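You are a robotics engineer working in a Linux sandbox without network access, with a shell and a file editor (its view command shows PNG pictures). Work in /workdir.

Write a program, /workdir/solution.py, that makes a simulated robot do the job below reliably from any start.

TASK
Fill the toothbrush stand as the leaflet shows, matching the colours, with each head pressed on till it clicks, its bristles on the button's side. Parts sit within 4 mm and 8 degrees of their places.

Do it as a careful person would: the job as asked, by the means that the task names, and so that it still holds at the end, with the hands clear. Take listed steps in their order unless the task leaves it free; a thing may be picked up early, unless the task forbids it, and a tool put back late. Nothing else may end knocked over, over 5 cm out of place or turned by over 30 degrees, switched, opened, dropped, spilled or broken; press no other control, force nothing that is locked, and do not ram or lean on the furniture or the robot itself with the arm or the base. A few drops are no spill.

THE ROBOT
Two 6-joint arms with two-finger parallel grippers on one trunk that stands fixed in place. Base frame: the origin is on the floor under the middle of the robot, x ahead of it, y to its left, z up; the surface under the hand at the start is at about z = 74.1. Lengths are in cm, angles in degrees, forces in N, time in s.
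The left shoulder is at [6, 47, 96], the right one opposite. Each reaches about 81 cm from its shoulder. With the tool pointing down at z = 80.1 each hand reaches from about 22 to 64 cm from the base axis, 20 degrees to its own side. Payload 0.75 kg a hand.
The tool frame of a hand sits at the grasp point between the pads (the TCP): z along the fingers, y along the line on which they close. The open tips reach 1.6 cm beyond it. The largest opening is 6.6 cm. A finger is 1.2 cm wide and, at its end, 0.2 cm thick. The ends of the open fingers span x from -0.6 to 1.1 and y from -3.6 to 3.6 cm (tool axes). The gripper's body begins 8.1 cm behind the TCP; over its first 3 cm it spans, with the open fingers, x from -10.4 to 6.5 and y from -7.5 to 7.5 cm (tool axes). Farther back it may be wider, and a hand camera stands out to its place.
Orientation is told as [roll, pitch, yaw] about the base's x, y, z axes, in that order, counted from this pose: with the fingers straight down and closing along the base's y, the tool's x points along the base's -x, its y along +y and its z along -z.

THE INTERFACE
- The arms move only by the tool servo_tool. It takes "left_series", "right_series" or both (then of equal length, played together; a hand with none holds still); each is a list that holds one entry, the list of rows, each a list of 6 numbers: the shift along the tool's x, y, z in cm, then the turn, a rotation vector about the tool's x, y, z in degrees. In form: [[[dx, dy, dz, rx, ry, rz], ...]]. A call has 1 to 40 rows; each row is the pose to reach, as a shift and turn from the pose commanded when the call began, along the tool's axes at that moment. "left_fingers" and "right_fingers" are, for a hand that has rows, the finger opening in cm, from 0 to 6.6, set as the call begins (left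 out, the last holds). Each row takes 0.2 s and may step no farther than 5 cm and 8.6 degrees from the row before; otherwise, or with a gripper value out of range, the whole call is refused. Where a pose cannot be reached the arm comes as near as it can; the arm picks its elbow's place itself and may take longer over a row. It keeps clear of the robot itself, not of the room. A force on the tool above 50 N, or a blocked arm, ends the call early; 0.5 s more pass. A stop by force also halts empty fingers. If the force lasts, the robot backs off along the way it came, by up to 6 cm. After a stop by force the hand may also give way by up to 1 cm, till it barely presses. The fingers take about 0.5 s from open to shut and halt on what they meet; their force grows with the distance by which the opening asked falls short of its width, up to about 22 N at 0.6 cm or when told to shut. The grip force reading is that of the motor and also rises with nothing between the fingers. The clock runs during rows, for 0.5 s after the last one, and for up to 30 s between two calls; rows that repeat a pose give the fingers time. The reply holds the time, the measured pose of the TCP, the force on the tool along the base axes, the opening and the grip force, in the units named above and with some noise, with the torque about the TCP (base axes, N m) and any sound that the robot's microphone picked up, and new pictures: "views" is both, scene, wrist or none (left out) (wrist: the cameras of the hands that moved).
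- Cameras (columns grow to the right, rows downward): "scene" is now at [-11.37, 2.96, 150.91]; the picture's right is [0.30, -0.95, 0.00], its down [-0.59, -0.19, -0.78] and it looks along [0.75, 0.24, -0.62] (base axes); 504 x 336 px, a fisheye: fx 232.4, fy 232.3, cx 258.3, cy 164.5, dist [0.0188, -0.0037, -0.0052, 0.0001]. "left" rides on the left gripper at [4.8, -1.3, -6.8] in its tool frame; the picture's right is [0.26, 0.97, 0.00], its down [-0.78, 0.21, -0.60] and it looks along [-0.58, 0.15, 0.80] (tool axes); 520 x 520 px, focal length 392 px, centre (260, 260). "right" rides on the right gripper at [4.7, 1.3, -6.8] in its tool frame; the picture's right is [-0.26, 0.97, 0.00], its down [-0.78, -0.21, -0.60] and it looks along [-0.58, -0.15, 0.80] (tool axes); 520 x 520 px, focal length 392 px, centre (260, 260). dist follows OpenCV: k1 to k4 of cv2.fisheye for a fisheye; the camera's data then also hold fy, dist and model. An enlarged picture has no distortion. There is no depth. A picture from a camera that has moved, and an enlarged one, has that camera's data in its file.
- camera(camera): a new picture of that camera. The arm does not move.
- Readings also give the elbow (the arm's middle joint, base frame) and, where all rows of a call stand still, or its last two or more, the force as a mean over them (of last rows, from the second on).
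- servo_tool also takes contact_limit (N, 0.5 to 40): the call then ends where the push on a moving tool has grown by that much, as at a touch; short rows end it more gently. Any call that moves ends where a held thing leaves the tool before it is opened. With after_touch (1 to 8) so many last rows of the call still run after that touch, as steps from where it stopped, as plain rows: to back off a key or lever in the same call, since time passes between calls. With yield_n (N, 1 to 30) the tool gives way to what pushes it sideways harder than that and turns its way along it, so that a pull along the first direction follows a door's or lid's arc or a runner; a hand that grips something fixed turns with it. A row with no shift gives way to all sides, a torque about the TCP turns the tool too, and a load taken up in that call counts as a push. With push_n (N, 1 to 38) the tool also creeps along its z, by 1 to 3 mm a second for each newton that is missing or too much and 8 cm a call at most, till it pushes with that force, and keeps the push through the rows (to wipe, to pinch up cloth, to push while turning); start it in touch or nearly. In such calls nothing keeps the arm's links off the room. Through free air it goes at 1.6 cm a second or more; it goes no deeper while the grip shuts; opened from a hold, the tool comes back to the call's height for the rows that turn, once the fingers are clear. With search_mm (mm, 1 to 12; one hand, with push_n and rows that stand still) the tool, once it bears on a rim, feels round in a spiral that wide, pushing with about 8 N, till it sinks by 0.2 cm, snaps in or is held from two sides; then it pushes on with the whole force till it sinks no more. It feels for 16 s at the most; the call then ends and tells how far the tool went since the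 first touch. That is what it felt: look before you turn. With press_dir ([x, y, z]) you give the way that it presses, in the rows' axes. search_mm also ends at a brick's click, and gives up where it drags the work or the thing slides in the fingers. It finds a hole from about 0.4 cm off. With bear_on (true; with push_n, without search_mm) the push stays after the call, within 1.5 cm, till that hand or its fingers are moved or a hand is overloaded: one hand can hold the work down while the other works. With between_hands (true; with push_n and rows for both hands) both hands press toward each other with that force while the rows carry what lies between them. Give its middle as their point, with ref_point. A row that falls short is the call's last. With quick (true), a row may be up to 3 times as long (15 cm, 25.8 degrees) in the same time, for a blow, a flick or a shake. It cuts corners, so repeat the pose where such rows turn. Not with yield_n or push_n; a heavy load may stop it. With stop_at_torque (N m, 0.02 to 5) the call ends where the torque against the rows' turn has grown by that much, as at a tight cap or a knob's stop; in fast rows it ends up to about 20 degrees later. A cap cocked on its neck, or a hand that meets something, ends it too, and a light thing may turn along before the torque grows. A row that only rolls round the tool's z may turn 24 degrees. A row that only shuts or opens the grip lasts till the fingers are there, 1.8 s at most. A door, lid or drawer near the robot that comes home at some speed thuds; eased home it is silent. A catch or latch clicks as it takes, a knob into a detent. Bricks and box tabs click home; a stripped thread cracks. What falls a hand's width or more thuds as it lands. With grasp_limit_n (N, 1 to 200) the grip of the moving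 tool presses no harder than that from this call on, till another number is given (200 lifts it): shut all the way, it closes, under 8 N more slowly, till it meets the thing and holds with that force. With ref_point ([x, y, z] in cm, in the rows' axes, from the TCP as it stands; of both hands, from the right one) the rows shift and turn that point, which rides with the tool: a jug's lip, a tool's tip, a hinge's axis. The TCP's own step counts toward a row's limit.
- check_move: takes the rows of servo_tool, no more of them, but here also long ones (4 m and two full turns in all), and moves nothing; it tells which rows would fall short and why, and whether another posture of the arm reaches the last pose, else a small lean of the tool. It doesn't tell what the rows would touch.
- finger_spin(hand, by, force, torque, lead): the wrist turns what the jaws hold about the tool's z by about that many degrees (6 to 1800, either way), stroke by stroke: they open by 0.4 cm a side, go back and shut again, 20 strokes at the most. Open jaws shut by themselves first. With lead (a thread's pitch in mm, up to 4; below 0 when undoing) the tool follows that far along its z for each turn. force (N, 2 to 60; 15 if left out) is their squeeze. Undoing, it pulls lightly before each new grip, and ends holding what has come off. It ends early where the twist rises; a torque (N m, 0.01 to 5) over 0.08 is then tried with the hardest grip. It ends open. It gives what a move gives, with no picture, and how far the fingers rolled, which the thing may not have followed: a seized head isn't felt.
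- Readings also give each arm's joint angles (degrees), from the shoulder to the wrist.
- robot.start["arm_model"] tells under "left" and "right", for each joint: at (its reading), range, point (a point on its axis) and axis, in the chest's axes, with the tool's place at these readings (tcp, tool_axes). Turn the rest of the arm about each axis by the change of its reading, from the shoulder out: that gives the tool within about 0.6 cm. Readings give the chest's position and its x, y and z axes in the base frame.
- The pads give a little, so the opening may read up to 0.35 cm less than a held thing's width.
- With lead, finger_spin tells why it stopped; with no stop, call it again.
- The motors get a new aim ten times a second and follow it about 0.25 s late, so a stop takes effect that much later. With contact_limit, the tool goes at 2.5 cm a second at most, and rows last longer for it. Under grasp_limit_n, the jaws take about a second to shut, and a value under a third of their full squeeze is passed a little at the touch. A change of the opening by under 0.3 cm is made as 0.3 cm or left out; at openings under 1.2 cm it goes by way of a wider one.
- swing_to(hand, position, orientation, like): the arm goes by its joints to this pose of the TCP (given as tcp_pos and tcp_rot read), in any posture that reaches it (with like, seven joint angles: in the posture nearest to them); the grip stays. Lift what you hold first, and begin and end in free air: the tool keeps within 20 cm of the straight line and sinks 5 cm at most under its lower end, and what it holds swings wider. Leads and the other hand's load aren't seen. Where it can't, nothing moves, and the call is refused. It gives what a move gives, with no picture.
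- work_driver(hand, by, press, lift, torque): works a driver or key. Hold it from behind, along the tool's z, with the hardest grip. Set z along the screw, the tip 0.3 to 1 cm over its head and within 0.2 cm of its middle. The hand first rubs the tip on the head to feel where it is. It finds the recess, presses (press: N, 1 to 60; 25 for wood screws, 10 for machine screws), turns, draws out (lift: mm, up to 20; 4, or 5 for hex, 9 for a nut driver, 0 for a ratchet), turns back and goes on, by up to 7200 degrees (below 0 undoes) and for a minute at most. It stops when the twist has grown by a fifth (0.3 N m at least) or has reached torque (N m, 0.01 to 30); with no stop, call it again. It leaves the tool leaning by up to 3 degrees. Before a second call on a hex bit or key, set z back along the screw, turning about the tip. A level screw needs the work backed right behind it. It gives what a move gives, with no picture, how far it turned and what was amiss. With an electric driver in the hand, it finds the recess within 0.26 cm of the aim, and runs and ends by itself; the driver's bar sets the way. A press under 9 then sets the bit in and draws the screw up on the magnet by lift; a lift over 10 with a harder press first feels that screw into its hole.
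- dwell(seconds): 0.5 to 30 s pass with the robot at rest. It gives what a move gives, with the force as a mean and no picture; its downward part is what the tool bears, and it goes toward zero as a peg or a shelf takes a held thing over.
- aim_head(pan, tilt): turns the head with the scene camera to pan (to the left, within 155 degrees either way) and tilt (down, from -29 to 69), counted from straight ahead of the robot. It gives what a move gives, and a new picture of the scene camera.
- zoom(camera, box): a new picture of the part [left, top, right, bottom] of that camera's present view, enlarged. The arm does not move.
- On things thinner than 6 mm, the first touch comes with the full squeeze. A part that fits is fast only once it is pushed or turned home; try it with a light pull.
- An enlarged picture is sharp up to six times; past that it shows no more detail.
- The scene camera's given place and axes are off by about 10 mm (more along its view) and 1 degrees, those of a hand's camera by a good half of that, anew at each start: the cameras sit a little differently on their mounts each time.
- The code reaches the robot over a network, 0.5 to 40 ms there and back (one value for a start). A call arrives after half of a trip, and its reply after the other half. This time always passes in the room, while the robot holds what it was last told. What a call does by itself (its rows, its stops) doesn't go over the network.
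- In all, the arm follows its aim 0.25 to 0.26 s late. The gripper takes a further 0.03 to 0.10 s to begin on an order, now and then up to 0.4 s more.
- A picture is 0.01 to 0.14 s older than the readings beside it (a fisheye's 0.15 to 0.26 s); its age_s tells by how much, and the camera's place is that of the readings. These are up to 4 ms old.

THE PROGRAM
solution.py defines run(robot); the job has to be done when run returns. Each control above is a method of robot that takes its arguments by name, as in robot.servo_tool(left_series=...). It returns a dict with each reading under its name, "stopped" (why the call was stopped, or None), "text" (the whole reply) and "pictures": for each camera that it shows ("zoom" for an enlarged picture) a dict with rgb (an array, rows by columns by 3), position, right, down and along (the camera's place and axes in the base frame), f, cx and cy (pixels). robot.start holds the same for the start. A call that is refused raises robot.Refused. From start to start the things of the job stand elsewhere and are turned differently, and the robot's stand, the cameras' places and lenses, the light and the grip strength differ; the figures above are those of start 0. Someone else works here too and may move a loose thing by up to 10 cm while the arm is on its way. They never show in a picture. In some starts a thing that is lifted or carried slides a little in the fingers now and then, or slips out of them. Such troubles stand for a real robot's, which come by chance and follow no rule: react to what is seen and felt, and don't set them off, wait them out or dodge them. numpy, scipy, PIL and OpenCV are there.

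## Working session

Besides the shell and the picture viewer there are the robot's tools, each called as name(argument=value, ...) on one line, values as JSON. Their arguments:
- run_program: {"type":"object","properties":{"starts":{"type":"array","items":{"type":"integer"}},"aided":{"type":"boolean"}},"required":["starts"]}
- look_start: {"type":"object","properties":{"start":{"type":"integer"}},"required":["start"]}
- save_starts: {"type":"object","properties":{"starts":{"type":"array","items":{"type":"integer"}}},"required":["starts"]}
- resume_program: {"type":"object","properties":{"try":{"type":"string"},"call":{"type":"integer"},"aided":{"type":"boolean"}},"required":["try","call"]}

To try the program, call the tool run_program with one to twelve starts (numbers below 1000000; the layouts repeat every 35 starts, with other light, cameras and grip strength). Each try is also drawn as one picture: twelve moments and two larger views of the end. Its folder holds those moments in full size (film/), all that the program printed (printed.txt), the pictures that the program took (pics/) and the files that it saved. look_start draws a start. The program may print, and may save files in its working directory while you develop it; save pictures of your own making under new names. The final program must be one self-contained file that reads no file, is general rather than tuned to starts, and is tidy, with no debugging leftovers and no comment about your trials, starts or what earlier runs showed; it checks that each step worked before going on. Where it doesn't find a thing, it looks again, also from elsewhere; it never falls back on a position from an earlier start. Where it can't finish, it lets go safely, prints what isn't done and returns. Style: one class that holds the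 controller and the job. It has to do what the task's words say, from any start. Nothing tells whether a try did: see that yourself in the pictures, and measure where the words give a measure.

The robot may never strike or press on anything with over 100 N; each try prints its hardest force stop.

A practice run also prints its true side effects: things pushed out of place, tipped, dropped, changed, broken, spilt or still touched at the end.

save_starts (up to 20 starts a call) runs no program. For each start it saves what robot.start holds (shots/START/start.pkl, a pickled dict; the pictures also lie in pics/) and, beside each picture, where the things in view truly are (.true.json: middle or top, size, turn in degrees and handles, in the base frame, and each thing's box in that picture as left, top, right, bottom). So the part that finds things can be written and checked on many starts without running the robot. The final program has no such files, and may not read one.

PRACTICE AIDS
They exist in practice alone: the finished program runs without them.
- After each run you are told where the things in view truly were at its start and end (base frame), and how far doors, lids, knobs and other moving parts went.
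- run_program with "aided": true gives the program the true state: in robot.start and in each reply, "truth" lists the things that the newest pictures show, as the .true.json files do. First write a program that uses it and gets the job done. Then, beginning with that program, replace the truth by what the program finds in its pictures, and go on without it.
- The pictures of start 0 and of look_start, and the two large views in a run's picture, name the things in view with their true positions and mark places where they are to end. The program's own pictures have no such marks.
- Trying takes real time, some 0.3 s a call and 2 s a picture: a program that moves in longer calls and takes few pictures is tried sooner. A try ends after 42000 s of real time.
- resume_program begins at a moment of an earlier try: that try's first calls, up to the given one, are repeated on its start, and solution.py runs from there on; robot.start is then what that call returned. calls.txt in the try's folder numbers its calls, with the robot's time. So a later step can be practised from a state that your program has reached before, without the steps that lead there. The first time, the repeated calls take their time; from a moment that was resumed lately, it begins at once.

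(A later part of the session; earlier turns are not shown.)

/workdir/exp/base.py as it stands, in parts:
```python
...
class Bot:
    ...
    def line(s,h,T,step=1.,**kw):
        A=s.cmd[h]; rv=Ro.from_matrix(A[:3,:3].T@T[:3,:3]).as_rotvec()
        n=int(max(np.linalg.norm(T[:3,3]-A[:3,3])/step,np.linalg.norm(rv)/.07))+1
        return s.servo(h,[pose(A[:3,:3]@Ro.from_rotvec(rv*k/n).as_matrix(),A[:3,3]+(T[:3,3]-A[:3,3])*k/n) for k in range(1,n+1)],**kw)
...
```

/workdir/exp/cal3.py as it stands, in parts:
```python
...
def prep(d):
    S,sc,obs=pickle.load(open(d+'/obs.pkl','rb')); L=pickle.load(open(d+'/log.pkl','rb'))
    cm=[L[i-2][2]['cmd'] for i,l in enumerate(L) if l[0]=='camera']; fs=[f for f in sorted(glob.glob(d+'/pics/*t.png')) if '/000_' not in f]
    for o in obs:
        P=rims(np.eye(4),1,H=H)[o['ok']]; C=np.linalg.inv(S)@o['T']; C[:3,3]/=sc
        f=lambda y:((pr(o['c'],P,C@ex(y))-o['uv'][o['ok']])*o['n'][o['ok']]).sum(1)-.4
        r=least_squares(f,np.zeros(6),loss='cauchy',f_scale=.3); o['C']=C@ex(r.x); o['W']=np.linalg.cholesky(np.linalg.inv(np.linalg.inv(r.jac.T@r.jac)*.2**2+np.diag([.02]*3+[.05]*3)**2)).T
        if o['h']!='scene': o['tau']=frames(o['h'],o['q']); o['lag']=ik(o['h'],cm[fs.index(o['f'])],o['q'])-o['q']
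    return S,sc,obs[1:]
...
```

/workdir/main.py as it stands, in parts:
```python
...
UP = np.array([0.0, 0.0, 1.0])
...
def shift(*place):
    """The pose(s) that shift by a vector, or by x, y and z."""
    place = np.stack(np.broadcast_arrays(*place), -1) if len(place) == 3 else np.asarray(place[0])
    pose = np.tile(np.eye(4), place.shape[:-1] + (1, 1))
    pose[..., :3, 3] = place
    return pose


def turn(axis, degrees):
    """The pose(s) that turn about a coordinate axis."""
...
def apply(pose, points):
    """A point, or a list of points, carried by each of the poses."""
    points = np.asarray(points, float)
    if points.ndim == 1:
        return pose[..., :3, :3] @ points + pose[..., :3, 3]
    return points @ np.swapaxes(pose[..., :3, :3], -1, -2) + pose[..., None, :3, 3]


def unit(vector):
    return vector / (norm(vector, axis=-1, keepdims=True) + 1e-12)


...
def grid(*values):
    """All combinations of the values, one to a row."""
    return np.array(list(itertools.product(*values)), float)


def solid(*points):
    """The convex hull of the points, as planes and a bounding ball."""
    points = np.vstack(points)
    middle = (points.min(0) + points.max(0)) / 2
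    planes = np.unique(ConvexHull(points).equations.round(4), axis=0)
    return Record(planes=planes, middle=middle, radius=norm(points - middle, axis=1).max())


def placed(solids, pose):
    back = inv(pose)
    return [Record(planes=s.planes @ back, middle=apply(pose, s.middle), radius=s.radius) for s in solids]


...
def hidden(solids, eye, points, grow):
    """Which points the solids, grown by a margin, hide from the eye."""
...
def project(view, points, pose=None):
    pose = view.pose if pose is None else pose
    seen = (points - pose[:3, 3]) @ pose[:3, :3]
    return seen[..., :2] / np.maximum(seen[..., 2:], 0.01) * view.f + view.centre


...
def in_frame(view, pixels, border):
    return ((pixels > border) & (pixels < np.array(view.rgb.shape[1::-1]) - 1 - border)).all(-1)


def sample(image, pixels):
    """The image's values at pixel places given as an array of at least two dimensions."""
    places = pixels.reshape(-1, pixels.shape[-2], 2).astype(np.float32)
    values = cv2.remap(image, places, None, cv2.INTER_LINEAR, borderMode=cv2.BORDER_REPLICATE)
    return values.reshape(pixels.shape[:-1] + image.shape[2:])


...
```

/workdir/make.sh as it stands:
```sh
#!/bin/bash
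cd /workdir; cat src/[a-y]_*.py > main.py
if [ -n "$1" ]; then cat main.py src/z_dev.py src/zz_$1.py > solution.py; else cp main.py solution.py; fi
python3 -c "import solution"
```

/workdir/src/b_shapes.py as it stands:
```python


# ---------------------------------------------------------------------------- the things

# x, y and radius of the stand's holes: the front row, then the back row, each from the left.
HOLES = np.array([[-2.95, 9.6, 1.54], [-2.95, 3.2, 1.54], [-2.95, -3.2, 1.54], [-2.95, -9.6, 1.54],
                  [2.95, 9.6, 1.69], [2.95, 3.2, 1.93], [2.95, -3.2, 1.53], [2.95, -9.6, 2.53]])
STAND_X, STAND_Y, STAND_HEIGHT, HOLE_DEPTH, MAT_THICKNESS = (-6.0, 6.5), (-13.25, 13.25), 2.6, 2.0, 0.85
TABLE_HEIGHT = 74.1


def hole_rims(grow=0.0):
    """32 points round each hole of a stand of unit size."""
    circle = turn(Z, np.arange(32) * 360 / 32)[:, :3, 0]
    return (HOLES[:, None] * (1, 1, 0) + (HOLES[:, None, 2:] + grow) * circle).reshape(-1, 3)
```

run_program(starts=[1,2,3,4,5,7,8,9,10,11], aided=true)

```text
start 1: the program ran to its end; ended at 158 s after 78 calls; force stops 0; side effects: none; picture: runs/013_start1/film.png
truly, at the start (base frame, cm): blue toothbrush handle middle [48.7, -34.5, 81.5], turned -97.0 degrees; blue marker ring middle [37.5, -20.9, 74.3], turned -29.0 degrees; brush head cover middle [60.1, 9.7, 77.9], turned 122.0 degrees; pink toothbrush handle middle [53.1, 3.4, 81.5], turned -97.0 degrees; pink marker ring middle [35.4, -4.6, 74.3], turned 125.0 degrees; brush head cover middle [27.7, -33.7, 77.9], turned 36.0 degrees; green toothbrush handle middle [49.3, -29.3, 81.5], turned -97.0 degrees; green marker ring middle [38.4, 0.6, 74.3], turned 74.0 degrees; brush head cover middle [31.7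, 16.1, 77.9], turned 32.0 degrees; yellow toothbrush handle middle [53.7, 8.5, 81.5], turned -97.0 degrees; yellow marker ring middle [34.1, -11.0, 74.3], turned 95.0 degrees; brush head cover middle [26.3, -27.3, 74.4], turned 85.0 degrees; mint toothpaste tube middle [41.5, 23.3, 80.4], turned 115.0 degrees; dental floss dispenser middle [27.9, -14.8, 75.5], turned 113.0 degrees; sand timer middle [30.0, -1.2, 77.1], turned 7.0 degrees; tooth mug middle [45.5, -41.6, 77.7], turned 9.0 degrees
truly, at the end (base frame, cm): blue toothbrush handle middle [48.7, -34.5, 81.5], turned -97.0 degrees; blue marker ring middle [37.5, -20.9, 74.3], turned -29.0 degrees; brush head cover middle [60.1, 9.7, 77.9], turned 122.0 degrees; pink toothbrush handle middle [53.1, 3.4, 81.5], turned -97.0 degrees; pink marker ring middle [35.4, -4.6, 74.3], turned 125.0 degrees; brush head cover middle [27.7, -33.7, 77.9], turned 36.0 degrees; green toothbrush handle middle [49.3, -29.3, 81.5], turned -97.0 degrees; green marker ring middle [38.4, 0.6, 74.3], turned 74.0 degrees; brush head cover middle [31.7, 16.1, 77.9], turned 32.0 degrees; yellow toothbrush handle middle [53.7, 8.5, 81.5], turned -97.0 degrees; yellow marker ring middle [34.1, -11.0, 74.3], turned 95.0 degrees; brush head cover middle [26.3, -27.3, 74.4], turned 85.0 degrees; mint toothpaste tube middle [41.5, 23.3, 80.4], turned 115.0 degrees; dental floss dispenser middle [27.9, -14.8, 75.5], turned 113.0 degrees; sand timer middle [30.0, -1.2, 77.1], turned 7.0 degrees; tooth mug middle [45.5, -41.6, 77.7], turned 9.0 degrees
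22 res [0.02 0.02 0.01 0.03 0.02 0.02] size 1.025 scene [-0.49  0.25 -0.62 -0.52  0.66 -0.28] cpu 12 real 110

start 2: the program ran to its end; ended at 181 s after 78 calls; force stops 0; side effects: none; picture: runs/013_start2/film.png
truly, at the start (base frame, cm): blue toothbrush handle middle [54.7, -28.5, 82.2], turned -82.0 degrees; blue marker ring middle [36.3, -1.4, 75.0], turned 151.0 degrees; brush head cover middle [58.8, -7.1, 78.7], turned 98.0 degrees; pink toothbrush handle middle [49.6, 9.5, 82.2], turned -82.0 degrees; pink marker ring middle [41.8, -21.2, 75.0], turned 90.0 degrees; brush head cover middle [33.7, -33.1, 78.7], turned -3.0 degrees; green toothbrush handle middle [54.0, -23.3, 82.2], turned -82.0 degrees; green marker ring middle [47.3, -24.0, 75.0], turned 87.0 degrees; brush head cover middle [31.4, -14.0, 78.7], turned -24.0 degrees; yellow toothbrush handle middle [48.9, 14.7, 82.2], turned -82.0 degrees; yellow marker ring middle [37.7, -16.8, 75.0], turned -14.0 degrees; brush head cover middle [32.1, -21.9, 78.7], turned 163.0 degrees; mint toothpaste tube middle [50.1, 28.2, 81.2], turned -47.0 degrees; dental floss dispenser middle [66.2, -30.6, 76.2], turned 114.0 degrees; sand timer middle [56.9, 4.2, 77.8], turned -174.0 degrees; tooth mug middle [37.2, -41.2, 78.0], turned -113.0 degrees
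truly, at the end (base frame, cm): blue toothbrush handle middle [54.7, -28.5, 82.2], turned -82.0 degrees; blue marker ring middle [36.3, -1.4, 75.0], turned 151.0 degrees; brush head cover middle [58.8, -7.1, 78.7], turned 98.0 degrees; pink toothbrush handle middle [49.6, 9.5, 82.2], turned -82.0 degrees; pink marker ring middle [41.8, -21.2, 75.0], turned 90.0 degrees; brush head cover middle [33.7, -33.1, 78.7], turned -3.0 degrees; green toothbrush handle middle [54.0, -23.3, 82.2], turned -82.0 degrees; green marker ring middle [47.3, -24.0, 75.0], turned 87.0 degrees; brush head cover middle [31.4, -14.0, 78.7], turned -24.0 degrees; yellow toothbrush handle middle [48.9, 14.7, 82.2], turned -82.0 degrees; yellow marker ring middle [37.7, -16.8, 75.0], turned -14.0 degrees; brush head cover middle [32.1, -21.9, 78.7], turned 163.0 degrees; mint toothpaste tube middle [50.1, 28.2, 81.2], turned -47.0 degrees; dental floss dispenser middle [66.2, -30.6, 76.2], turned 114.0 degrees; sand timer middle [56.9, 4.2, 77.8], turned -174.0 degrees; tooth mug middle [37.2, -41.2, 78.0], turned -113.0 degrees
22 res [0.02 0.02 0.02 0.04 0.03 0.02] size 1.047 scene [-0.05 -0.94 -0.35  0.69 -0.72 -0.34] cpu 12 real 118

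start 3: the program ran to its end; ended at 170 s after 78 calls; force stops 0; side effects: none; picture: runs/013_start3/film.png
truly, at the start (base frame, cm): blue toothbrush handle middle [56.1, -31.0, 81.9], turned -79.0 degrees; blue marker ring middle [35.8, -4.3, 75.1], turned 36.0 degrees; brush head cover middle [29.0, -12.2, 78.5], turned 69.0 degrees; pink toothbrush handle middle [48.7, 7.7, 81.9], turned -79.0 degrees; pink marker ring middle [38.5, 8.9, 75.1], turned -3.0 degrees; brush head cover middle [35.4, -41.5, 78.5], turned 169.0 degrees; green toothbrush handle middle [55.1, -25.8, 81.9], turned -79.0 degrees; green marker ring middle [35.4, 0.6, 75.1], turned -136.0 degrees; brush head cover middle [30.7, 22.3, 79.3], turned 74.0 degrees; yellow toothbrush handle middle [47.7, 12.9, 81.9], turned -79.0 degrees; yellow marker ring middle [38.7, -24.3, 75.1], turned 160.0 degrees; brush head cover middle [54.8, -44.7, 79.3], turned -44.0 degrees; mint toothpaste tube middle [62.8, 21.9, 80.0], turned -112.0 degrees; dental floss dispenser middle [51.7, -38.6, 77.0], turned -166.0 degrees; sand timer middle [26.2, 11.1, 77.7], turned -174.0 degrees; tooth mug middle [47.7, -46.7, 78.3], turned 78.0 degrees
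truly, at the end (base frame, cm): blue toothbrush handle middle [56.1, -31.0, 81.9], turned -79.0 degrees; blue marker ring middle [35.8, -4.3, 75.1], turned 36.0 degrees; brush head cover middle [29.0, -12.2, 78.5], turned 69.0 degrees; pink toothbrush handle middle [48.7, 7.7, 81.9], turned -79.0 degrees; pink marker ring middle [38.5, 8.9, 75.1], turned -3.0 degrees; brush head cover middle [35.4, -41.5, 78.5], turned 169.0 degrees; green toothbrush handle middle [55.1, -25.8, 81.9], turned -79.0 degrees; green marker ring middle [35.4, 0.6, 75.1], turned -136.0 degrees; brush head cover middle [30.7, 22.3, 79.3], turned 74.0 degrees; yellow toothbrush handle middle [47.7, 12.9, 81.9], turned -79.0 degrees; yellow marker ring middle [38.7, -24.3, 75.1], turned 160.0 degrees; brush head cover middle [54.8, -44.7, 79.3], turned -44.0 degrees; mint toothpaste tube middle [62.8, 21.9, 80.0], turned -112.0 degrees; dental floss dispenser middle [51.7, -38.6, 77.0], turned -166.0 degrees; sand timer middle [26.2, 11.1, 77.7], turned -174.0 degrees; tooth mug middle [47.7, -46.7, 78.3], turned 78.0 degrees
22 res [0.02 0.01 0.02 0.02 0.03 0.02] size 0.970 scene [-0.98 -0.77 -0.1  -0.01 -0.3   0.19] cpu 12 real 114

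start 4: the program ran to its end; ended at 158 s after 77 calls; force stops 0; side effects: none; picture: runs/013_start4/film.png
truly, at the start (base frame, cm): blue toothbrush handle middle [48.7, -27.8, 81.7], turned -96.0 degrees; blue marker ring middle [44.7, 13.6, 74.5], turned 30.0 degrees; brush head cover middle [28.2, 5.9, 78.1], turned -5.0 degrees; pink toothbrush handle middle [52.4, 11.0, 81.7], turned -96.0 degrees; pink marker ring middle [36.8, 8.3, 74.5], turned -115.0 degrees; brush head cover middle [57.5, -34.5, 78.1], turned 120.0 degrees; green toothbrush handle middle [49.2, -22.6, 81.7], turned -96.0 degrees; green marker ring middle [35.4, 3.4, 74.5], turned -59.0 degrees; brush head cover middle [67.3, 27.7, 78.1], turned 154.0 degrees; yellow toothbrush handle middle [53.0, 16.3, 81.7], turned -96.0 degrees; yellow marker ring middle [39.5, 1.3, 74.5], turned -113.0 degrees; brush head cover middle [58.1, -6.0, 78.1], turned -125.0 degrees; mint toothpaste tube middle [62.4, 14.6, 79.8], turned -15.0 degrees; dental floss dispenser middle [27.9, -24.5, 75.6], turned -47.0 degrees; sand timer middle [48.8, 26.0, 78.1], turned -24.0 degrees; tooth mug middle [35.5, -39.2, 77.9], turned -8.0 degrees
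truly, at the end (base frame, cm): blue toothbrush handle middle [48.7, -27.8, 81.7], turned -96.0 degrees; blue marker ring middle [44.7, 13.6, 74.5], turned 30.0 degrees; brush head cover middle [28.2, 5.9, 78.1], turned -5.0 degrees; pink toothbrush handle middle [52.4, 11.0, 81.7], turned -96.0 degrees; pink marker ring middle [36.8, 8.3, 74.5], turned -115.0 degrees; brush head cover middle [57.5, -34.5, 78.1], turned 120.0 degrees; green toothbrush handle middle [49.2, -22.6, 81.7], turned -96.0 degrees; green marker ring middle [35.4, 3.4, 74.5], turned -59.0 degrees; brush head cover middle [67.3, 27.7, 78.1], turned 154.0 degrees; yellow toothbrush handle middle [53.0, 16.3, 81.7], turned -96.0 degrees; yellow marker ring middle [39.5, 1.3, 74.5], turned -113.0 degrees; brush head cover middle [58.1, -6.0, 78.1], turned -125.0 degrees; mint toothpaste tube middle [62.4, 14.6, 79.8], turned -15.0 degrees; dental floss dispenser middle [27.9, -24.5, 75.6], turned -47.0 degrees; sand timer middle [48.8, 26.0, 78.1], turned -24.0 degrees; tooth mug middle [35.5, -39.2, 77.9], turned -8.0 degrees
22 res [0.02 0.02 0.01 0.04 0.03 0.03] size 1.037 scene [-0.59 -1.52  1.17 -0.28  0.33 -0.43] cpu 12 real 108

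start 5: the program ran to its end; ended at 157 s after 77 calls; force stops 0; side effects: none; picture: runs/013_start5/film.png
truly, at the start (base frame, cm): blue toothbrush handle middle [46.3, -31.3, 82.1], turned -99.0 degrees; blue marker ring middle [34.0, -2.2, 74.9], turned 174.0 degrees; brush head cover middle [28.9, 15.4, 75.1], turned 80.0 degrees; pink toothbrush handle middle [52.7, 7.8, 82.1], turned -99.0 degrees; pink marker ring middle [37.8, -7.2, 74.9], turned 105.0 degrees; brush head cover middle [28.9, -33.9, 79.4], turned -1.0 degrees; green toothbrush handle middle [47.2, -26.0, 82.1], turned -99.0 degrees; green marker ring middle [37.8, -2.3, 74.9], turned -162.0 degrees; brush head cover middle [55.9, 24.8, 79.4], turned 102.0 degrees; yellow toothbrush handle middle [53.5, 13.1, 82.1], turned -99.0 degrees; yellow marker ring middle [33.4, -18.8, 74.9], turned 50.0 degrees; brush head cover middle [55.4, -18.5, 78.6], turned 174.0 degrees; mint toothpaste tube middle [67.5, 14.1, 80.3], turned -55.0 degrees; dental floss dispenser middle [27.2, -8.2, 76.1], turned -162.0 degrees; sand timer middle [68.1, 20.7, 77.8], turned 2.0 degrees; tooth mug middle [42.5, -38.2, 78.3], turned -54.0 degrees
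truly, at the end (base frame, cm): blue toothbrush handle middle [46.3, -31.3, 82.1], turned -99.0 degrees; blue marker ring middle [34.0, -2.2, 74.9], turned 174.0 degrees; brush head cover middle [28.9, 15.4, 75.1], turned 80.0 degrees; pink toothbrush handle middle [52.7, 7.8, 82.1], turned -99.0 degrees; pink marker ring middle [37.8, -7.2, 74.9], turned 105.0 degrees; brush head cover middle [28.9, -33.9, 79.4], turned -1.0 degrees; green toothbrush handle middle [47.2, -26.0, 82.1], turned -99.0 degrees; green marker ring middle [37.8, -2.3, 74.9], turned -162.0 degrees; brush head cover middle [55.9, 24.8, 79.4], turned 102.0 degrees; yellow toothbrush handle middle [53.5, 13.1, 82.1], turned -99.0 degrees; yellow marker ring middle [33.4, -18.8, 74.9], turned 50.0 degrees; brush head cover middle [55.4, -18.5, 78.6], turned 174.0 degrees; mint toothpaste tube middle [67.5, 14.1, 80.3], turned -55.0 degrees; dental floss dispenser middle [27.2, -8.2, 76.1], turned -162.0 degrees; sand timer middle [68.1, 20.7, 77.8], turned 2.0 degrees; tooth mug middle [42.5, -38.2, 78.3], turned -54.0 degrees
22 res [0.02 0.01 0.02 0.02 0.03 0.02] size 1.041 scene [-0.08 -0.54  0.99  0.03 -0.67  0.37] cpu 12 real 107

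start 7: the program ran to its end; ended at 158 s after 78 calls; force stops 0; side effects: none; picture: runs/013_start7/film.png
truly, at the start (base frame, cm): blue toothbrush handle middle [42.4, -39.6, 83.0], turned -103.0 degrees; blue marker ring middle [35.9, -9.5, 75.7], turned -19.0 degrees; brush head cover middle [37.0, 12.7, 80.3], turned -118.0 degrees; pink toothbrush handle middle [50.6, -2.3, 83.0], turned -103.0 degrees; pink marker ring middle [36.6, -33.4, 75.7], turned 87.0 degrees; brush head cover middle [22.1, -32.4, 79.4], turned 154.0 degrees; green toothbrush handle middle [43.5, -34.5, 83.0], turned -103.0 degrees; brush head cover middle [63.0, 14.5, 79.4], turned -166.0 degrees; yellow toothbrush handle middle [51.8, 2.7, 83.0], turned -103.0 degrees; yellow marker ring middle [32.4, -5.2, 75.7], turned 53.0 degrees; brush head cover middle [32.2, -38.4, 80.3], turned -4.0 degrees; mint toothpaste tube middle [29.9, 7.6, 81.0], turned -119.0 degrees; dental floss dispenser middle [24.8, -18.7, 76.9], turned -139.0 degrees; sand timer middle [31.6, 0.5, 78.5], turned 171.0 degrees; tooth mug middle [53.4, -44.8, 78.3], turned 175.0 degrees; new brush head middle [36.8, 0.7, 78.8], turned -103.0 degrees
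truly, at the end (base frame, cm): blue toothbrush handle middle [42.4, -39.6, 83.0], turned -103.0 degrees; blue marker ring middle [35.9, -9.5, 75.7], turned -19.0 degrees; brush head cover middle [37.0, 12.7, 80.3], turned -118.0 degrees; pink toothbrush handle middle [50.6, -2.3, 83.0], turned -103.0 degrees; pink marker ring middle [36.6, -33.4, 75.7], turned 87.0 degrees; brush head cover middle [22.1, -32.4, 79.4], turned 154.0 degrees; green toothbrush handle middle [43.5, -34.5, 83.0], turned -103.0 degrees; green marker ring middle [33.3, -17.7, 75.7], turned 35.0 degrees; brush head cover middle [63.0, 14.5, 79.4], turned -166.0 degrees; yellow toothbrush handle middle [51.8, 2.7, 83.0], turned -103.0 degrees; yellow marker ring middle [32.4, -5.2, 75.7], turned 53.0 degrees; brush head cover middle [32.2, -38.4, 80.3], turned -4.0 degrees; mint toothpaste tube middle [29.9, 7.6, 81.0], turned -119.0 degrees; dental floss dispenser middle [24.8, -18.7, 76.9], turned -139.0 degrees; sand timer middle [31.6, 0.5, 78.5], turned 171.0 degrees; tooth mug middle [53.4, -44.8, 78.3], turned 175.0 degrees
22 res [0.01 0.02 0.01 0.03 0.02 0.03] size 1.041 scene [ 0.45 -0.8   2.77 -0.35  0.01  0.53] cpu 12 real 111

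start 8: the program ran to its end; ended at 157 s after 77 calls; force stops 0; side effects: none; picture: runs/013_start8/film.png
truly, at the start (base frame, cm): blue toothbrush handle middle [50.9, -21.3, 82.7], turned -87.0 degrees; blue marker ring middle [33.5, 0.5, 75.2], turned -178.0 degrees; brush head cover middle [39.4, 28.1, 79.9], turned -146.0 degrees; pink toothbrush handle middle [49.2, 19.0, 82.7], turned -87.0 degrees; pink marker ring middle [42.2, -19.5, 75.2], turned 112.0 degrees; brush head cover middle [28.3, 3.8, 79.0], turned -24.0 degrees; green toothbrush handle middle [50.7, -15.9, 82.7], turned -87.0 degrees; green marker ring middle [35.7, 11.0, 75.2], turned -87.0 degrees; brush head cover middle [27.8, 22.3, 79.0], turned -46.0 degrees; yellow toothbrush handle middle [48.9, 24.5, 82.7], turned -87.0 degrees; yellow marker ring middle [37.8, -12.2, 75.2], turned -115.0 degrees; brush head cover middle [37.1, -33.5, 79.9], turned 121.0 degrees; mint toothpaste tube middle [49.8, 37.7, 81.6], turned -29.0 degrees; dental floss dispenser middle [50.4, -33.3, 77.3], turned 180.0 degrees; sand timer middle [56.1, 21.5, 78.2], turned -134.0 degrees; tooth mug middle [66.5, -24.8, 77.9], turned 116.0 degrees
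truly, at the end (base frame, cm): blue toothbrush handle middle [50.9, -21.3, 82.7], turned -87.0 degrees; blue marker ring middle [33.5, 0.5, 75.2], turned -178.0 degrees; brush head cover middle [39.4, 28.1, 79.9], turned -146.0 degrees; pink toothbrush handle middle [49.2, 19.0, 82.7], turned -87.0 degrees; pink marker ring middle [42.2, -19.5, 75.2], turned 112.0 degrees; brush head cover middle [28.3, 3.8, 79.0], turned -24.0 degrees; green toothbrush handle middle [50.7, -15.9, 82.7], turned -87.0 degrees; green marker ring middle [35.7, 11.0, 75.2], turned -87.0 degrees; brush head cover middle [27.8, 22.3, 79.0], turned -46.0 degrees; yellow toothbrush handle middle [48.9, 24.5, 82.7], turned -87.0 degrees; yellow marker ring middle [37.8, -12.2, 75.2], turned -115.0 degrees; brush head cover middle [37.1, -33.5, 79.9], turned 121.0 degrees; mint toothpaste tube middle [49.8, 37.7, 81.6], turned -29.0 degrees; dental floss dispenser middle [50.4, -33.3, 77.3], turned 180.0 degrees; sand timer middle [56.1, 21.5, 78.2], turned -134.0 degrees; tooth mug middle [66.5, -24.8, 77.9], turned 116.0 degrees
22 res [0.01 0.02 0.01 0.03 0.02 0.01] size 1.078 scene [-0.63  0.01  0.64  0.42  0.31 -0.26] cpu 12 real 113

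start 9: the program ran to its end; ended at 163 s after 77 calls; force stops 0; side effects: none; picture: runs/013_start9/film.png
truly, at the start (base frame, cm): blue toothbrush handle middle [58.3, -12.9, 81.6], turned -76.0 degrees; brush head cover middle [57.1, 18.9, 78.2], turned 90.0 degrees; pink toothbrush handle middle [48.6, 24.6, 81.6], turned -76.0 degrees; pink marker ring middle [42.3, 24.0, 74.8], turned 77.0 degrees; brush head cover middle [36.2, -18.4, 78.2], turned -38.0 degrees; green toothbrush handle middle [57.0, -7.8, 81.6], turned -76.0 degrees; green marker ring middle [41.6, -8.4, 74.8], turned -99.0 degrees; brush head cover middle [33.3, 32.8, 79.0], turned 134.0 degrees; yellow toothbrush handle middle [47.3, 29.7, 81.6], turned -76.0 degrees; brush head cover middle [30.0, 2.7, 74.8], turned 99.0 degrees; mint toothpaste tube middle [53.6, 41.9, 79.7], turned 95.0 degrees; dental floss dispenser middle [40.5, -29.4, 75.8], turned 5.0 degrees; sand timer middle [24.1, 29.9, 77.4], turned -45.0 degrees; tooth mug middle [60.4, -26.6, 78.0], turned -118.0 degrees; new brush head middle [43.0, -11.4, 77.7], turned -76.0 degrees; new brush head middle [44.3, -16.5, 77.7], turned -76.0 degrees
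truly, at the end (base frame, cm): blue toothbrush handle middle [58.3, -12.9, 81.6], turned -76.0 degrees; blue marker ring middle [34.8, 14.3, 74.8], turned 131.0 degrees; brush head cover middle [57.1, 18.9, 78.2], turned 90.0 degrees; pink toothbrush handle middle [48.6, 24.6, 81.6], turned -76.0 degrees; pink marker ring middle [42.3, 24.0, 74.8], turned 77.0 degrees; brush head cover middle [36.2, -18.4, 78.2], turned -38.0 degrees; green toothbrush handle middle [57.0, -7.8, 81.6], turned -76.0 degrees; green marker ring middle [41.6, -8.4, 74.8], turned -99.0 degrees; brush head cover middle [33.3, 32.8, 79.0], turned 134.0 degrees; yellow toothbrush handle middle [47.3, 29.7, 81.6], turned -76.0 degrees; yellow marker ring middle [33.9, 10.5, 74.8], turned -168.0 degrees; brush head cover middle [30.0, 2.7, 74.8], turned 99.0 degrees; mint toothpaste tube middle [53.6, 41.9, 79.7], turned 95.0 degrees; dental floss dispenser middle [40.5, -29.4, 75.8], turned 5.0 degrees; sand timer middle [24.1, 29.9, 77.4], turned -45.0 degrees; tooth mug middle [60.4, -26.6, 78.0], turned -118.0 degrees
22 res [0.03 0.02 0.03 0.04 0.03 0.02] size 0.976 scene [-1.37 -1.02  0.37 -0.42  0.61  0.41] cpu 12 real 112

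start 10: the program ran to its end; ended at 161 s after 77 calls; force stops 0; side effects: none; picture: runs/013_start10/film.png
truly, at the start (base frame, cm): blue toothbrush handle middle [48.6, -26.7, 82.6], turned -93.0 degrees; blue marker ring middle [34.8, 1.9, 75.7], turned -8.0 degrees; brush head cover middle [50.4, 33.4, 80.0], turned 136.0 degrees; pink toothbrush handle middle [50.9, 13.5, 82.6], turned -93.0 degrees; pink marker ring middle [34.5, -6.5, 75.7], turned 18.0 degrees; brush head cover middle [51.5, -34.9, 80.0], turned 147.0 degrees; green toothbrush handle middle [48.9, -21.3, 82.6], turned -93.0 degrees; green marker ring middle [43.9, 17.0, 75.7], turned 130.0 degrees; brush head cover middle [28.6, 10.8, 79.2], turned -66.0 degrees; yellow toothbrush handle middle [51.2, 19.0, 82.6], turned -93.0 degrees; yellow marker ring middle [39.6, -19.2, 75.7], turned -149.0 degrees; brush head cover middle [58.2, -32.1, 79.2], turned -76.0 degrees; mint toothpaste tube middle [44.1, 33.2, 81.6], turned 152.0 degrees; dental floss dispenser middle [55.8, -21.7, 76.8], turned 179.0 degrees; sand timer middle [57.6, 12.9, 78.4], turned -14.0 degrees; tooth mug middle [27.6, -30.8, 78.1], turned 145.0 degrees
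truly, at the end (base frame, cm): blue toothbrush handle middle [48.6, -26.7, 82.6], turned -93.0 degrees; blue marker ring middle [34.8, 1.9, 75.7], turned -8.0 degrees; brush head cover middle [50.4, 33.4, 80.0], turned 136.0 degrees; pink toothbrush handle middle [50.9, 13.5, 82.6], turned -93.0 degrees; pink marker ring middle [34.5, -6.5, 75.7], turned 18.0 degrees; brush head cover middle [51.5, -34.9, 80.0], turned 147.0 degrees; green toothbrush handle middle [48.9, -21.3, 82.6], turned -93.0 degrees; green marker ring middle [43.9, 17.0, 75.7], turned 130.0 degrees; brush head cover middle [28.6, 10.8, 79.2], turned -66.0 degrees; yellow toothbrush handle middle [51.2, 19.0, 82.6], turned -93.0 degrees; yellow marker ring middle [39.6, -19.2, 75.7], turned -149.0 degrees; brush head cover middle [58.2, -32.1, 79.2], turned -76.0 degrees; mint toothpaste tube middle [44.1, 33.2, 81.6], turned 152.0 degrees; dental floss dispenser middle [55.8, -21.7, 76.8], turned 179.0 degrees; sand timer middle [57.6, 12.9, 78.4], turned -14.0 degrees; tooth mug middle [27.6, -30.8, 78.1], turned 145.0 degrees
22 res [0.02 0.02 0.01 0.03 0.03 0.02] size 0.995 scene [-0.99  0.87 -0.27 -0.02 -0.07 -0.68] cpu 13 real 114

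start 11: the program ran to its end; ended at 160 s after 78 calls; force stops 0; side effects: none; picture: runs/013_start11/film.png
truly, at the start (base frame, cm): blue toothbrush handle middle [57.6, -11.5, 80.9], turned -76.0 degrees; brush head cover middle [33.4, 39.7, 78.5], turned -133.0 degrees; pink toothbrush handle middle [47.7, 26.8, 80.9], turned -76.0 degrees; pink marker ring middle [42.0, -5.7, 74.4], turned 114.0 degrees; brush head cover middle [66.8, -13.6, 74.4], turned 103.0 degrees; green toothbrush handle middle [56.2, -6.3, 80.9], turned -76.0 degrees; green marker ring middle [51.2, -11.0, 74.4], turned -112.0 degrees; brush head cover middle [28.9, 9.9, 77.6], turned 131.0 degrees; yellow toothbrush handle middle [46.4, 31.9, 80.9], turned -76.0 degrees; yellow marker ring middle [48.6, -8.2, 74.4], turned 19.0 degrees; brush head cover middle [30.8, -1.2, 77.6], turned -65.0 degrees; mint toothpaste tube middle [23.6, 33.0, 79.1], turned -94.0 degrees; dental floss dispenser middle [43.7, -24.5, 76.2], turned -126.0 degrees; sand timer middle [44.0, 35.9, 77.7], turned -9.0 degrees; tooth mug middle [54.2, -26.0, 77.5], turned -121.0 degrees; new brush head middle [42.6, -9.8, 77.2], turned -76.0 degrees
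truly, at the end (base frame, cm): blue toothbrush handle middle [57.6, -11.5, 80.9], turned -76.0 degrees; blue marker ring middle [40.1, 24.4, 74.4], turned -44.0 degrees; brush head cover middle [33.4, 39.7, 78.5], turned -133.0 degrees; pink toothbrush handle middle [47.7, 26.8, 80.9], turned -76.0 degrees; pink marker ring middle [42.0, -5.7, 74.4], turned 114.0 degrees; brush head cover middle [66.8, -13.6, 74.4], turned 103.0 degrees; green toothbrush handle middle [56.2, -6.3, 80.9], turned -76.0 degrees; green marker ring middle [51.2, -11.0, 74.4], turned -112.0 degrees; brush head cover middle [28.9, 9.9, 77.6], turned 131.0 degrees; yellow toothbrush handle middle [46.4, 31.9, 80.9], turned -76.0 degrees; yellow marker ring middle [48.6, -8.2, 74.4], turned 19.0 degrees; brush head cover middle [30.8, -1.2, 77.6], turned -65.0 degrees; mint toothpaste tube middle [23.6, 33.0, 79.1], turned -94.0 degrees; dental floss dispenser middle [43.7, -24.5, 76.2], turned -126.0 degrees; sand timer middle [44.0, 35.9, 77.7], turned -9.0 degrees; tooth mug middle [54.2, -26.0, 77.5], turned -121.0 degrees
22 res [0.02 0.02 0.01 0.02 0.03 0.01] size 0.928 scene [-0.43 -1.72 -0.58 -0.16  0.88 -0.27] cpu 12 real 111
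```

```bash
cd /workdir && cat >> src/b_shapes.py <<'EOF'


# Each kind of part at unit size, as turned bodies.  A body lists, from its foot up, a height, a
# radius (or half-widths along x and y) and the colour up to the next entry.
SIDEWAYS = turn(Y, -90)
BODIES = {
    'tube': [(np.eye(4), [(0, 0, 'red'), (0, 1.55, 'red'), (2.0, 1.55, 'red'), (2.0, 1.47, 'white'),
                          (4.5, (1.42, 1.58), 'white'), (8.5, (0.9, 1.93), 'white'), (12.8, (0.08, 2.18), 'white'),
                          (12.8, 0, None)])],
    'floss': [(np.eye(4), [(0, 0, 'teal'), (0, 1.7, 'teal'), (0.1, 1.8, 'teal'), (3.55, 1.8, 'white'), (4.5, 1.8, 'white'),
                           (4.8, 1.5, 'white'), (4.8, 0, None)])],
    'timer': [(np.eye(4), [(0, 0, 'purple'), (0, 1.4, 'purple'), (1.1, 1.4, 'purple'), (1.1, 1.28, 'glass'),
                           (6.9, 1.28, 'purple'), (6.9, 1.4, 'purple'), (8.0, 1.4, 'purple'), (8.0, 0, None)])],
    'mug': [(np.eye(4), [(0, 0, 'orange'), (0, 2.3, 'orange'), (0.15, 2.38, 'orange'), (2.0, 2.38, 'orange'),
                         (7.5, 2.72, 'orange'), (7.5, 2.5, 'orange'), (0.4, 2.2, 'orange'), (0.4, 0, None)])],
    'handle': [(np.eye(4), [(0, 0, 'tint'), (0, 1.28, 'tint'), (0.15, 1.4, 'tint'), (10.5, 1.4, 'tint'),
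                            (10.5, 1.15, 'white'), (11.55, 1.15, 'white'), (11.9, 0.93, 'white'), (11.9, 0.5, 'white'),
                            (12.65, 0.5, 'white'), (12.85, 0.4, 'white'), (12.85, 0.21, 'metal'), (14.55, 0.21, 'metal'),
                            (14.8, 0.08, 'metal'), (14.8, 0, None)]),
               (shift(0, 0, 8.8) @ SIDEWAYS, [(1.3, 0, 'button'), (1.3, 0.55, 'button'), (1.44, 0.55, 'button'), (1.44, 0, None)])],
    'ring': [(np.eye(4), [(0.45, 0.57, 'tint'), (0, 0.57, 'tint'), (0, 0.9, 'tint'), (0.9, 0.9, 'tint'), (0.9, 0.57, 'tint'),
                          (0.45, 0.57, None)])],
    'head': [(np.eye(4), [(0, 0, 'white'), (0, 0.74, 'white'), (1.0, 0.74, 'white'), (4.95, 0.36, 'white'),
                          (5.8, 0.31, 'white'), (5.8, 0, None)]),
             (shift(0, 0, 6.25) @ SIDEWAYS, [(-0.26, 0, 'white'), (-0.26, 0.55, 'white'), (0.26, 0.55, 'bristle'),
                                             (0.95, 0.53, 'bristle'), (0.95, 0, None)])],
    'cover': [(np.eye(4), [(0, 0, 'clear'), (0, 1.41, 'clear'), (9.3, 1.41, 'clear'), (9.6, 1.2, 'clear'), (9.6, 0, None)])],
}
SPLIT_HEIGHTS = {'handle': (10.5, 11.9, 12.85), 'tube': (2.0,)}


def turned_body(pose, sections, size):
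    """The mesh of a turned body: its rings of corners, its edges and points of its surface."""
    circle = turn(Z, np.arange(32) * 360 / 32)[:, :3, 0]
    rings = np.array([size * apply(pose, circle * np.r_[np.broadcast_to(r, 2) + 1e-3, 0] + z * UP) for z, r, _ in sections])
    onward, colours = np.roll(rings, -1, 1), [colour for _, _, colour in sections]
    middles = (rings + onward) / 2
    normals = unit(np.cross(onward[:-1] - rings[1:], onward[1:] - rings[:-1]))
    slopes, edges, faces = unit(np.diff(middles, axis=0)), [], []
    for i, band in enumerate(np.diff(rings, axis=0)):
        count = int(norm(band[0]) / 0.3) + 1
        for share in (np.arange(count) + 0.5) / count:
            edges.append((rings[i] + share * band, band / count, onward[i] - rings[i], np.roll(normals[i], 1, 0), normals[i],
                          [colours[i]] * 32, [colours[i]] * 32))
            area = norm(band, axis=1) / count * norm((onward - rings)[i:i + 2].mean(0), axis=1)
            faces.append((middles[i] + share * (middles[i + 1] - middles[i]), normals[i], area, [colours[i]] * 32))
        if i:
            edges.append((middles[i], onward[i] - rings[i], slopes[i - 1] + slopes[i], normals[i - 1], normals[i],
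                          [colours[i - 1]] * 32, [colours[i]] * 32))
    return rings, edges, faces


def make_shape(kind, tint, size):
    """What the program knows of a part: its edges and surface to see it, solids and balls to keep it clear."""
    edges, faces, solids, corners = [], [], [], []
    for pose, sections in BODIES[kind]:
        sections = [(z, r, tint if colour == 'tint' else colour) for z, r, colour in sections]
        rings, more_edges, more_faces = turned_body(pose, sections, size)
        heights = [z for z, _, _ in sections]
        cuts = [heights.index(z) + 1 for z in SPLIT_HEIGHTS.get(kind, ()) if z in heights]
        solids += [solid(*piece[:, ::2]) for piece in np.split(rings, cuts)]
        edges, faces, corners = edges + more_edges, faces + more_faces, corners + list(rings[:, ::2])
    edges, faces = ([np.concatenate(column) for column in zip(*table)] for table in (edges, faces))
    corners = np.vstack(corners)
    height, radii = corners[:, Z].max(), norm(faces[0][:, :2], axis=1)
    levels = np.linspace(0, height, int(height / 2) + 2)
    balls = [(*apply(turn(Z, angle), [radii[np.abs(faces[0][:, Z] - z) < 1].max() - 0.3, 0, np.clip(z, 0.3, height - 0.3)]), 0.3)
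             for z in levels for angle in range(0, 360, 45)]
    return Record(kind=kind, height=height, radius=radii.max(), solids=solids, corners=corners, balls=np.array(balls),
                  edges=Record(**dict(zip(('at', 'along', 'across', 'normal', 'next_normal', 'colour', 'next_colour'), edges))),
                  faces=Record(**dict(zip(('at', 'normal', 'area', 'colour'), faces))))
EOF
cat > tools/data.py <<'EOF'
import sys,glob,pickle,json,time; sys.path.insert(0,'/workdir')
from main import *
np.set_printoptions(precision=2, suppress=True, linewidth=220)
NAMES={'toothbrush handle':'handle','marker ring':'ring','head cover':'cover','toothpaste':'tube','floss':'floss','timer':'timer','mug':'mug','new brush':'head'}
def kind_of(n):
    for k,v in NAMES.items():
        if k in n: return v,(n.split()[0] if v in('handle','ring') else None)
    return None,None
def picfile(d,n):
    f=glob.glob('%s/pics/%03d_*.png'%(d,n)); return f[0]
def fat(d,v):
    v.rgb=cv2.imread(d+'/'+v.file if hasattr(v,'file') else picfile(d,v.n))[...,::-1].copy(); return v
def load(d):
    _,st,scene,cal,sur=pickle.load(open(d+'/store.pkl','rb'))[0]; L=pickle.load(open(d+'/log.pkl','rb')); T=[]
    for l in L:
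        for t in l[2].get('truth',[]):
            if not any(t['name']==u['name'] and norm(np.subtract(t['centre'],u['centre']))<.5 for u in T): T.append(t)
    return Record(d=d,**st,scene=fat(d,scene),cal=[fat(d,v) for v in cal],sur=[fat(d,v) for v in sur],truth=T)
DIRS=sorted(glob.glob('/workdir/data/start*'),key=lambda s:int(s.split('start')[-1]))
def crop(v,P,size=200,pad=1.25,pts=(),label=''):
    uv=project(v,P); c=(uv.min(0)+uv.max(0))/2; w=(uv.max(0)-uv.min(0)).max()*pad+6; k=size/w
    A=np.c_[k*np.eye(2),size/2-k*c]; im=cv2.warpAffine(v.rgb,A,(size,size),flags=cv2.INTER_CUBIC)
    for p,col in pts:
        for q in p@A[:,:2].T+A[:,2]:
            if 0<=q[0]<size-1 and 0<=q[1]<size-1: im[int(q[1]+.5),int(q[0]+.5)]=col
    for i,t in enumerate(label.split('\n')): cv2.putText(im,t,(1,10+11*i),0,.36,(255,255,0))
    return im
def sheet(ims,cols,f='/tmp/a.png'):
    ims=list(ims)+[ims[0]*0]*(-len(ims)%cols); cv2.imwrite(f,np.vstack([np.hstack(ims[i:i+cols]) for i in range(0,len(ims),cols)])[...,::-1])
EOF
mkdir -p data; for d in runs/012_* runs/013_*; do n=${d#*_}; mkdir -p data/$n; cp -r $d/pics $d/*.pkl $d/pano*.png data/$n/; done; ./make.sh collect
cat > /tmp/t.py <<'EOF'
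import sys; sys.path.insert(0,'/workdir/tools')
from data import *
from collections import defaultdict
C=defaultdict(list)
for d in DIRS:
    D=load(d); V=[D.scene]+D.cal+D.sur; W={}
    top=apply(D.stand,D.size*grid([0],np.linspace(-12,12,13),[0]))
    for a in (None,'left','right'):
        c=np.vstack([sample(v.rgb,project(v,top)[None])[0] for v in [D.scene]+D.cal if v.arm==a]).astype(float); W[a]=np.median(c/c.mean(1,keepdims=True),0)
    hz=[t['foot_top_z'] for t in D.truth if 'handle' in t['name']][0]
    print(d[-7:],len(D.truth),D.stand[:3,3],'top-mat %.2f'%((D.stand[2,3]-hz[0])/D.size),W[None],W['left'],W['right'],[(t['name'][:12],t['tilt']) for t in D.truth if t['tilt']])
    P=[]
    for t in D.truth:
        k,tint=kind_of(t['name']); sh=make_shape(k,tint,D.size)
        if t['tilt']==0: P.append((sh,shift(*t['centre'][:2],t['foot_top_z'][0])@turn(Z,t['yaw']+90)))
    for sh,T in P:
        others=[s for a,b in P if b is not T for s in placed(a.solids,b)]
        for v in V:
            eye=v.pose[:3,3]; p=apply(T,sh.faces.at); ok=((sh.faces.normal@T[:3,:3].T)*unit(eye-p)).sum(1)>.55; uv=project(v,p); ok&=in_frame(v,uv,3)
            if ok.sum()<5: continue
            i=np.flatnonzero(ok); i=i[~hidden(v.robot+others,eye,p[i],.3)&~hidden(placed(sh.solids,T),eye,p[i],-.05)]
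            for col in set(sh.faces.colour[i]):
                j=i[sh.faces.colour[i]==col]; j=np.random.choice(j,40 if v.arm is None else 6)
                C[col].append(sample(v.rgb,uv[j][None])[0]/W[v.arm])
    for v in V:
      for nm,p in (('mat',grid([-8,-9],np.linspace(-10,10,5),[-2.6])),('table',grid([9.5],np.linspace(-10,10,10),[-3.5]))):
        p=apply(D.stand,p*D.size); uv=project(v,p); ok=in_frame(v,uv,3)&~hidden(v.robot,v.pose[:3,3],p,.3)
        if ok.any(): C[nm].append(sample(v.rgb,uv[ok][None])[0]/W[v.arm])
C={k:np.vstack(v) for k,v in C.items()}; pickle.dump(C,open('/tmp/C.pkl','wb'))
ims=[]
for sc in (330,2200):
  im=np.full((800,800,3),30,np.uint8); cv2.line(im,(400,0),(400,800),(70,70,70)); cv2.line(im,(0,400),(800,400),(70,70,70))
  for r in (.05,.1,.5,1): cv2.circle(im,(400,400),int(r*sc),(70,70,70))
  for k,c in C.items():
    m=c.max(1)+8; a=(c[:,0]-(c[:,1]+c[:,2])/2)/m; b=(c[:,1]-c[:,2])*.866/m
    col={'clear':(0,255,255),'bristle':(80,130,255),'mat':(130,130,0),'table':(255,120,120),'white':(255,255,255)}.get(k,tuple(np.clip(np.median(c,0)*1.6,0,255)))
    if k in('metal','glass','button'): continue
    u=np.clip(400+a*sc,0,799).astype(int); w=np.clip(400-b*sc,0,799).astype(int); im[w,u]=col
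    if sc==330:
        h0=np.degrees(np.arctan2(np.median(b),np.median(a))); h=(np.degrees(np.arctan2(b,a))-h0+180)%360-180+h0
        print('%8s'%k,'hue',np.percentile(h,[5,25,50,75,95]).round(),'sat',np.percentile(np.hypot(a,b),[5,25,50,75,95]),'val',np.percentile(m,[5,50,95]).round())
  ims.append(im)
sheet(ims,2)
EOF
python3 /tmp/t.py
```

```text
Traceback (most recent call last):
  File "/tmp/t.py", line 6, in <module>
    D=load(d); V=[D.scene]+D.cal+D.sur; W={}
  File "/workdir/tools/data.py", line 18, in load
    return Record(d=d,**st,scene=fat(d,scene),cal=[fat(d,v) for v in cal],sur=[fat(d,v) for v in sur],truth=T)
                                                   ~~~^^^^^
  File "/workdir/tools/data.py", line 12, in fat
    v.rgb=cv2.imread(d+'/'+v.file if hasattr(v,'file') else picfile(d,v.n))[...,::-1].copy(); return v
                                                            ~~~~~~~^^^^^^^
  File "/workdir/tools/data.py", line 10, in picfile
    f=glob.glob('%s/pics/%03d_*.png'%(d,n)); return f[0]
                                                    ~^^^
IndexError: list index out of range
```

View /tmp/a.png

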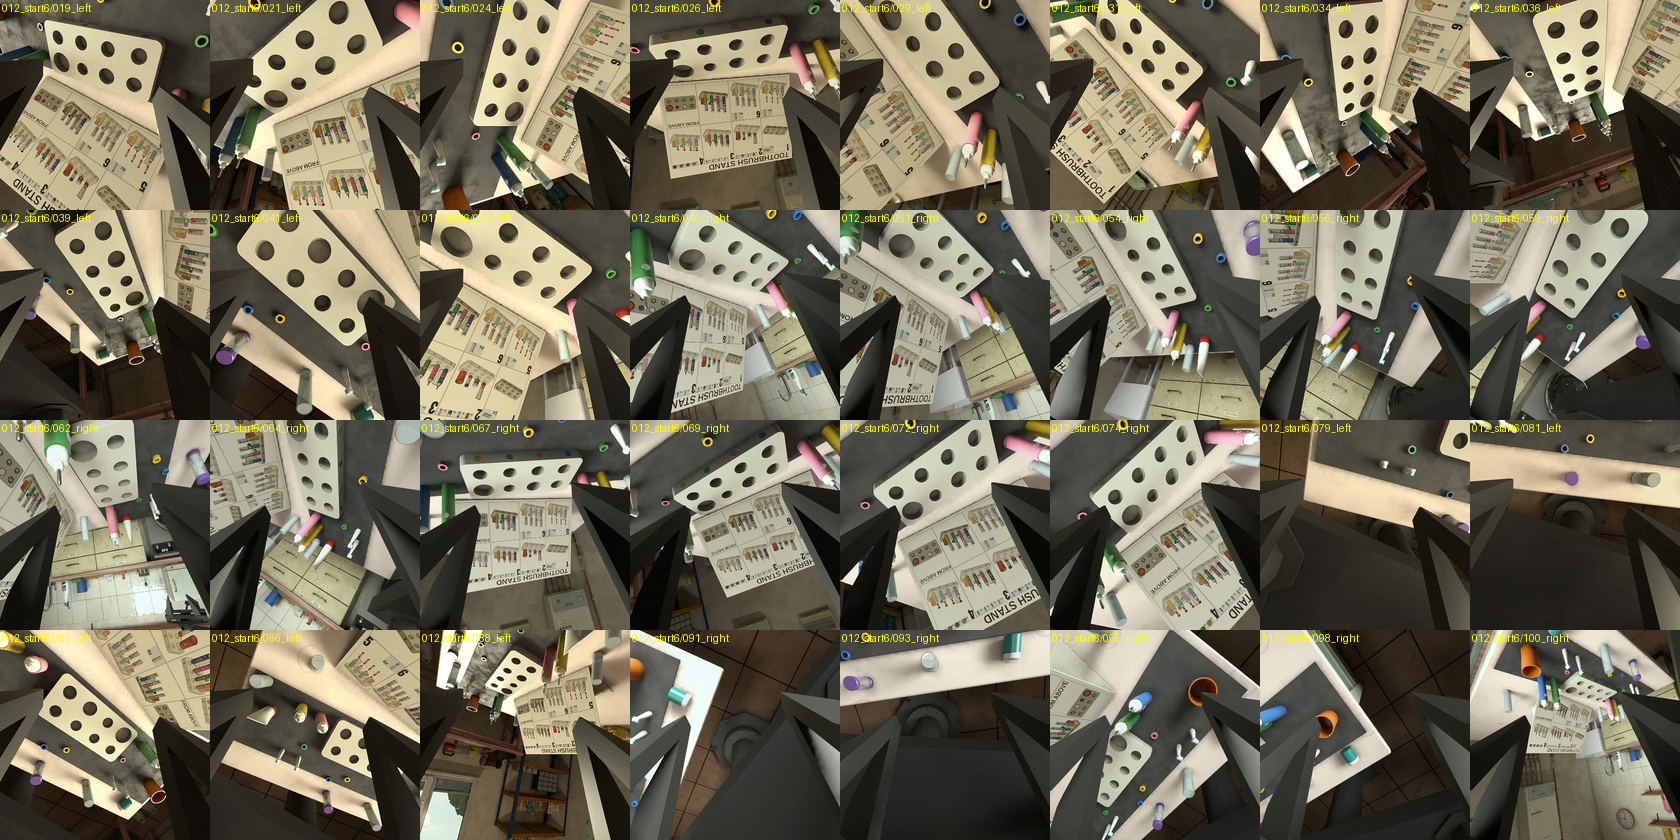

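```bash
cd /workdir && python3 - <<'EOF'
p='tools/data.py'; s=open(p).read()
s=s.replace("""def picfile(d,n):
    f=glob.glob('%s/pics/%03d_*.png'%(d,n)); return f[0]
""","""import functools
@functools.lru_cache(None)
def picmap(d):
    L=pickle.load(open(d+'/log.pkl','rb')); fs=sorted((f for f in glob.glob(d+'/pics/*.png') if '/000_' not in f),key=lambda f:int(f.split('/')[-1].split('_')[0]))
    return dict(zip([i for i,l in enumerate(L) if i and l[2]['pictures']],fs))
def picfile(d,n): return picmap(d)[n]
""")
open(p,'w').write(s)
EOF
rm /tmp/a.png; python3 /tmp/t.py
```

```text
/start0 21 [44.16  0.34 77.64] top-mat 2.71 [1.13 1.   0.88] [1.14 1.01 0.86] [1.1  1.07 0.83] [('tooth mug', 12), ('blue marker ', 40)]Traceback (most recent call last):
  File "/tmp/t.py", line 14, in <module>
    k,tint=kind_of(t['name']); sh=make_shape(k,tint,D.size)
                                  ~~~~~~~~~~^^^^^^^^^^^^^^^
  File "/workdir/main.py", line 249, in make_shape
    for pose, sections in BODIES[kind]:
                          ~~~~~~^^^^^^
KeyError: None
```

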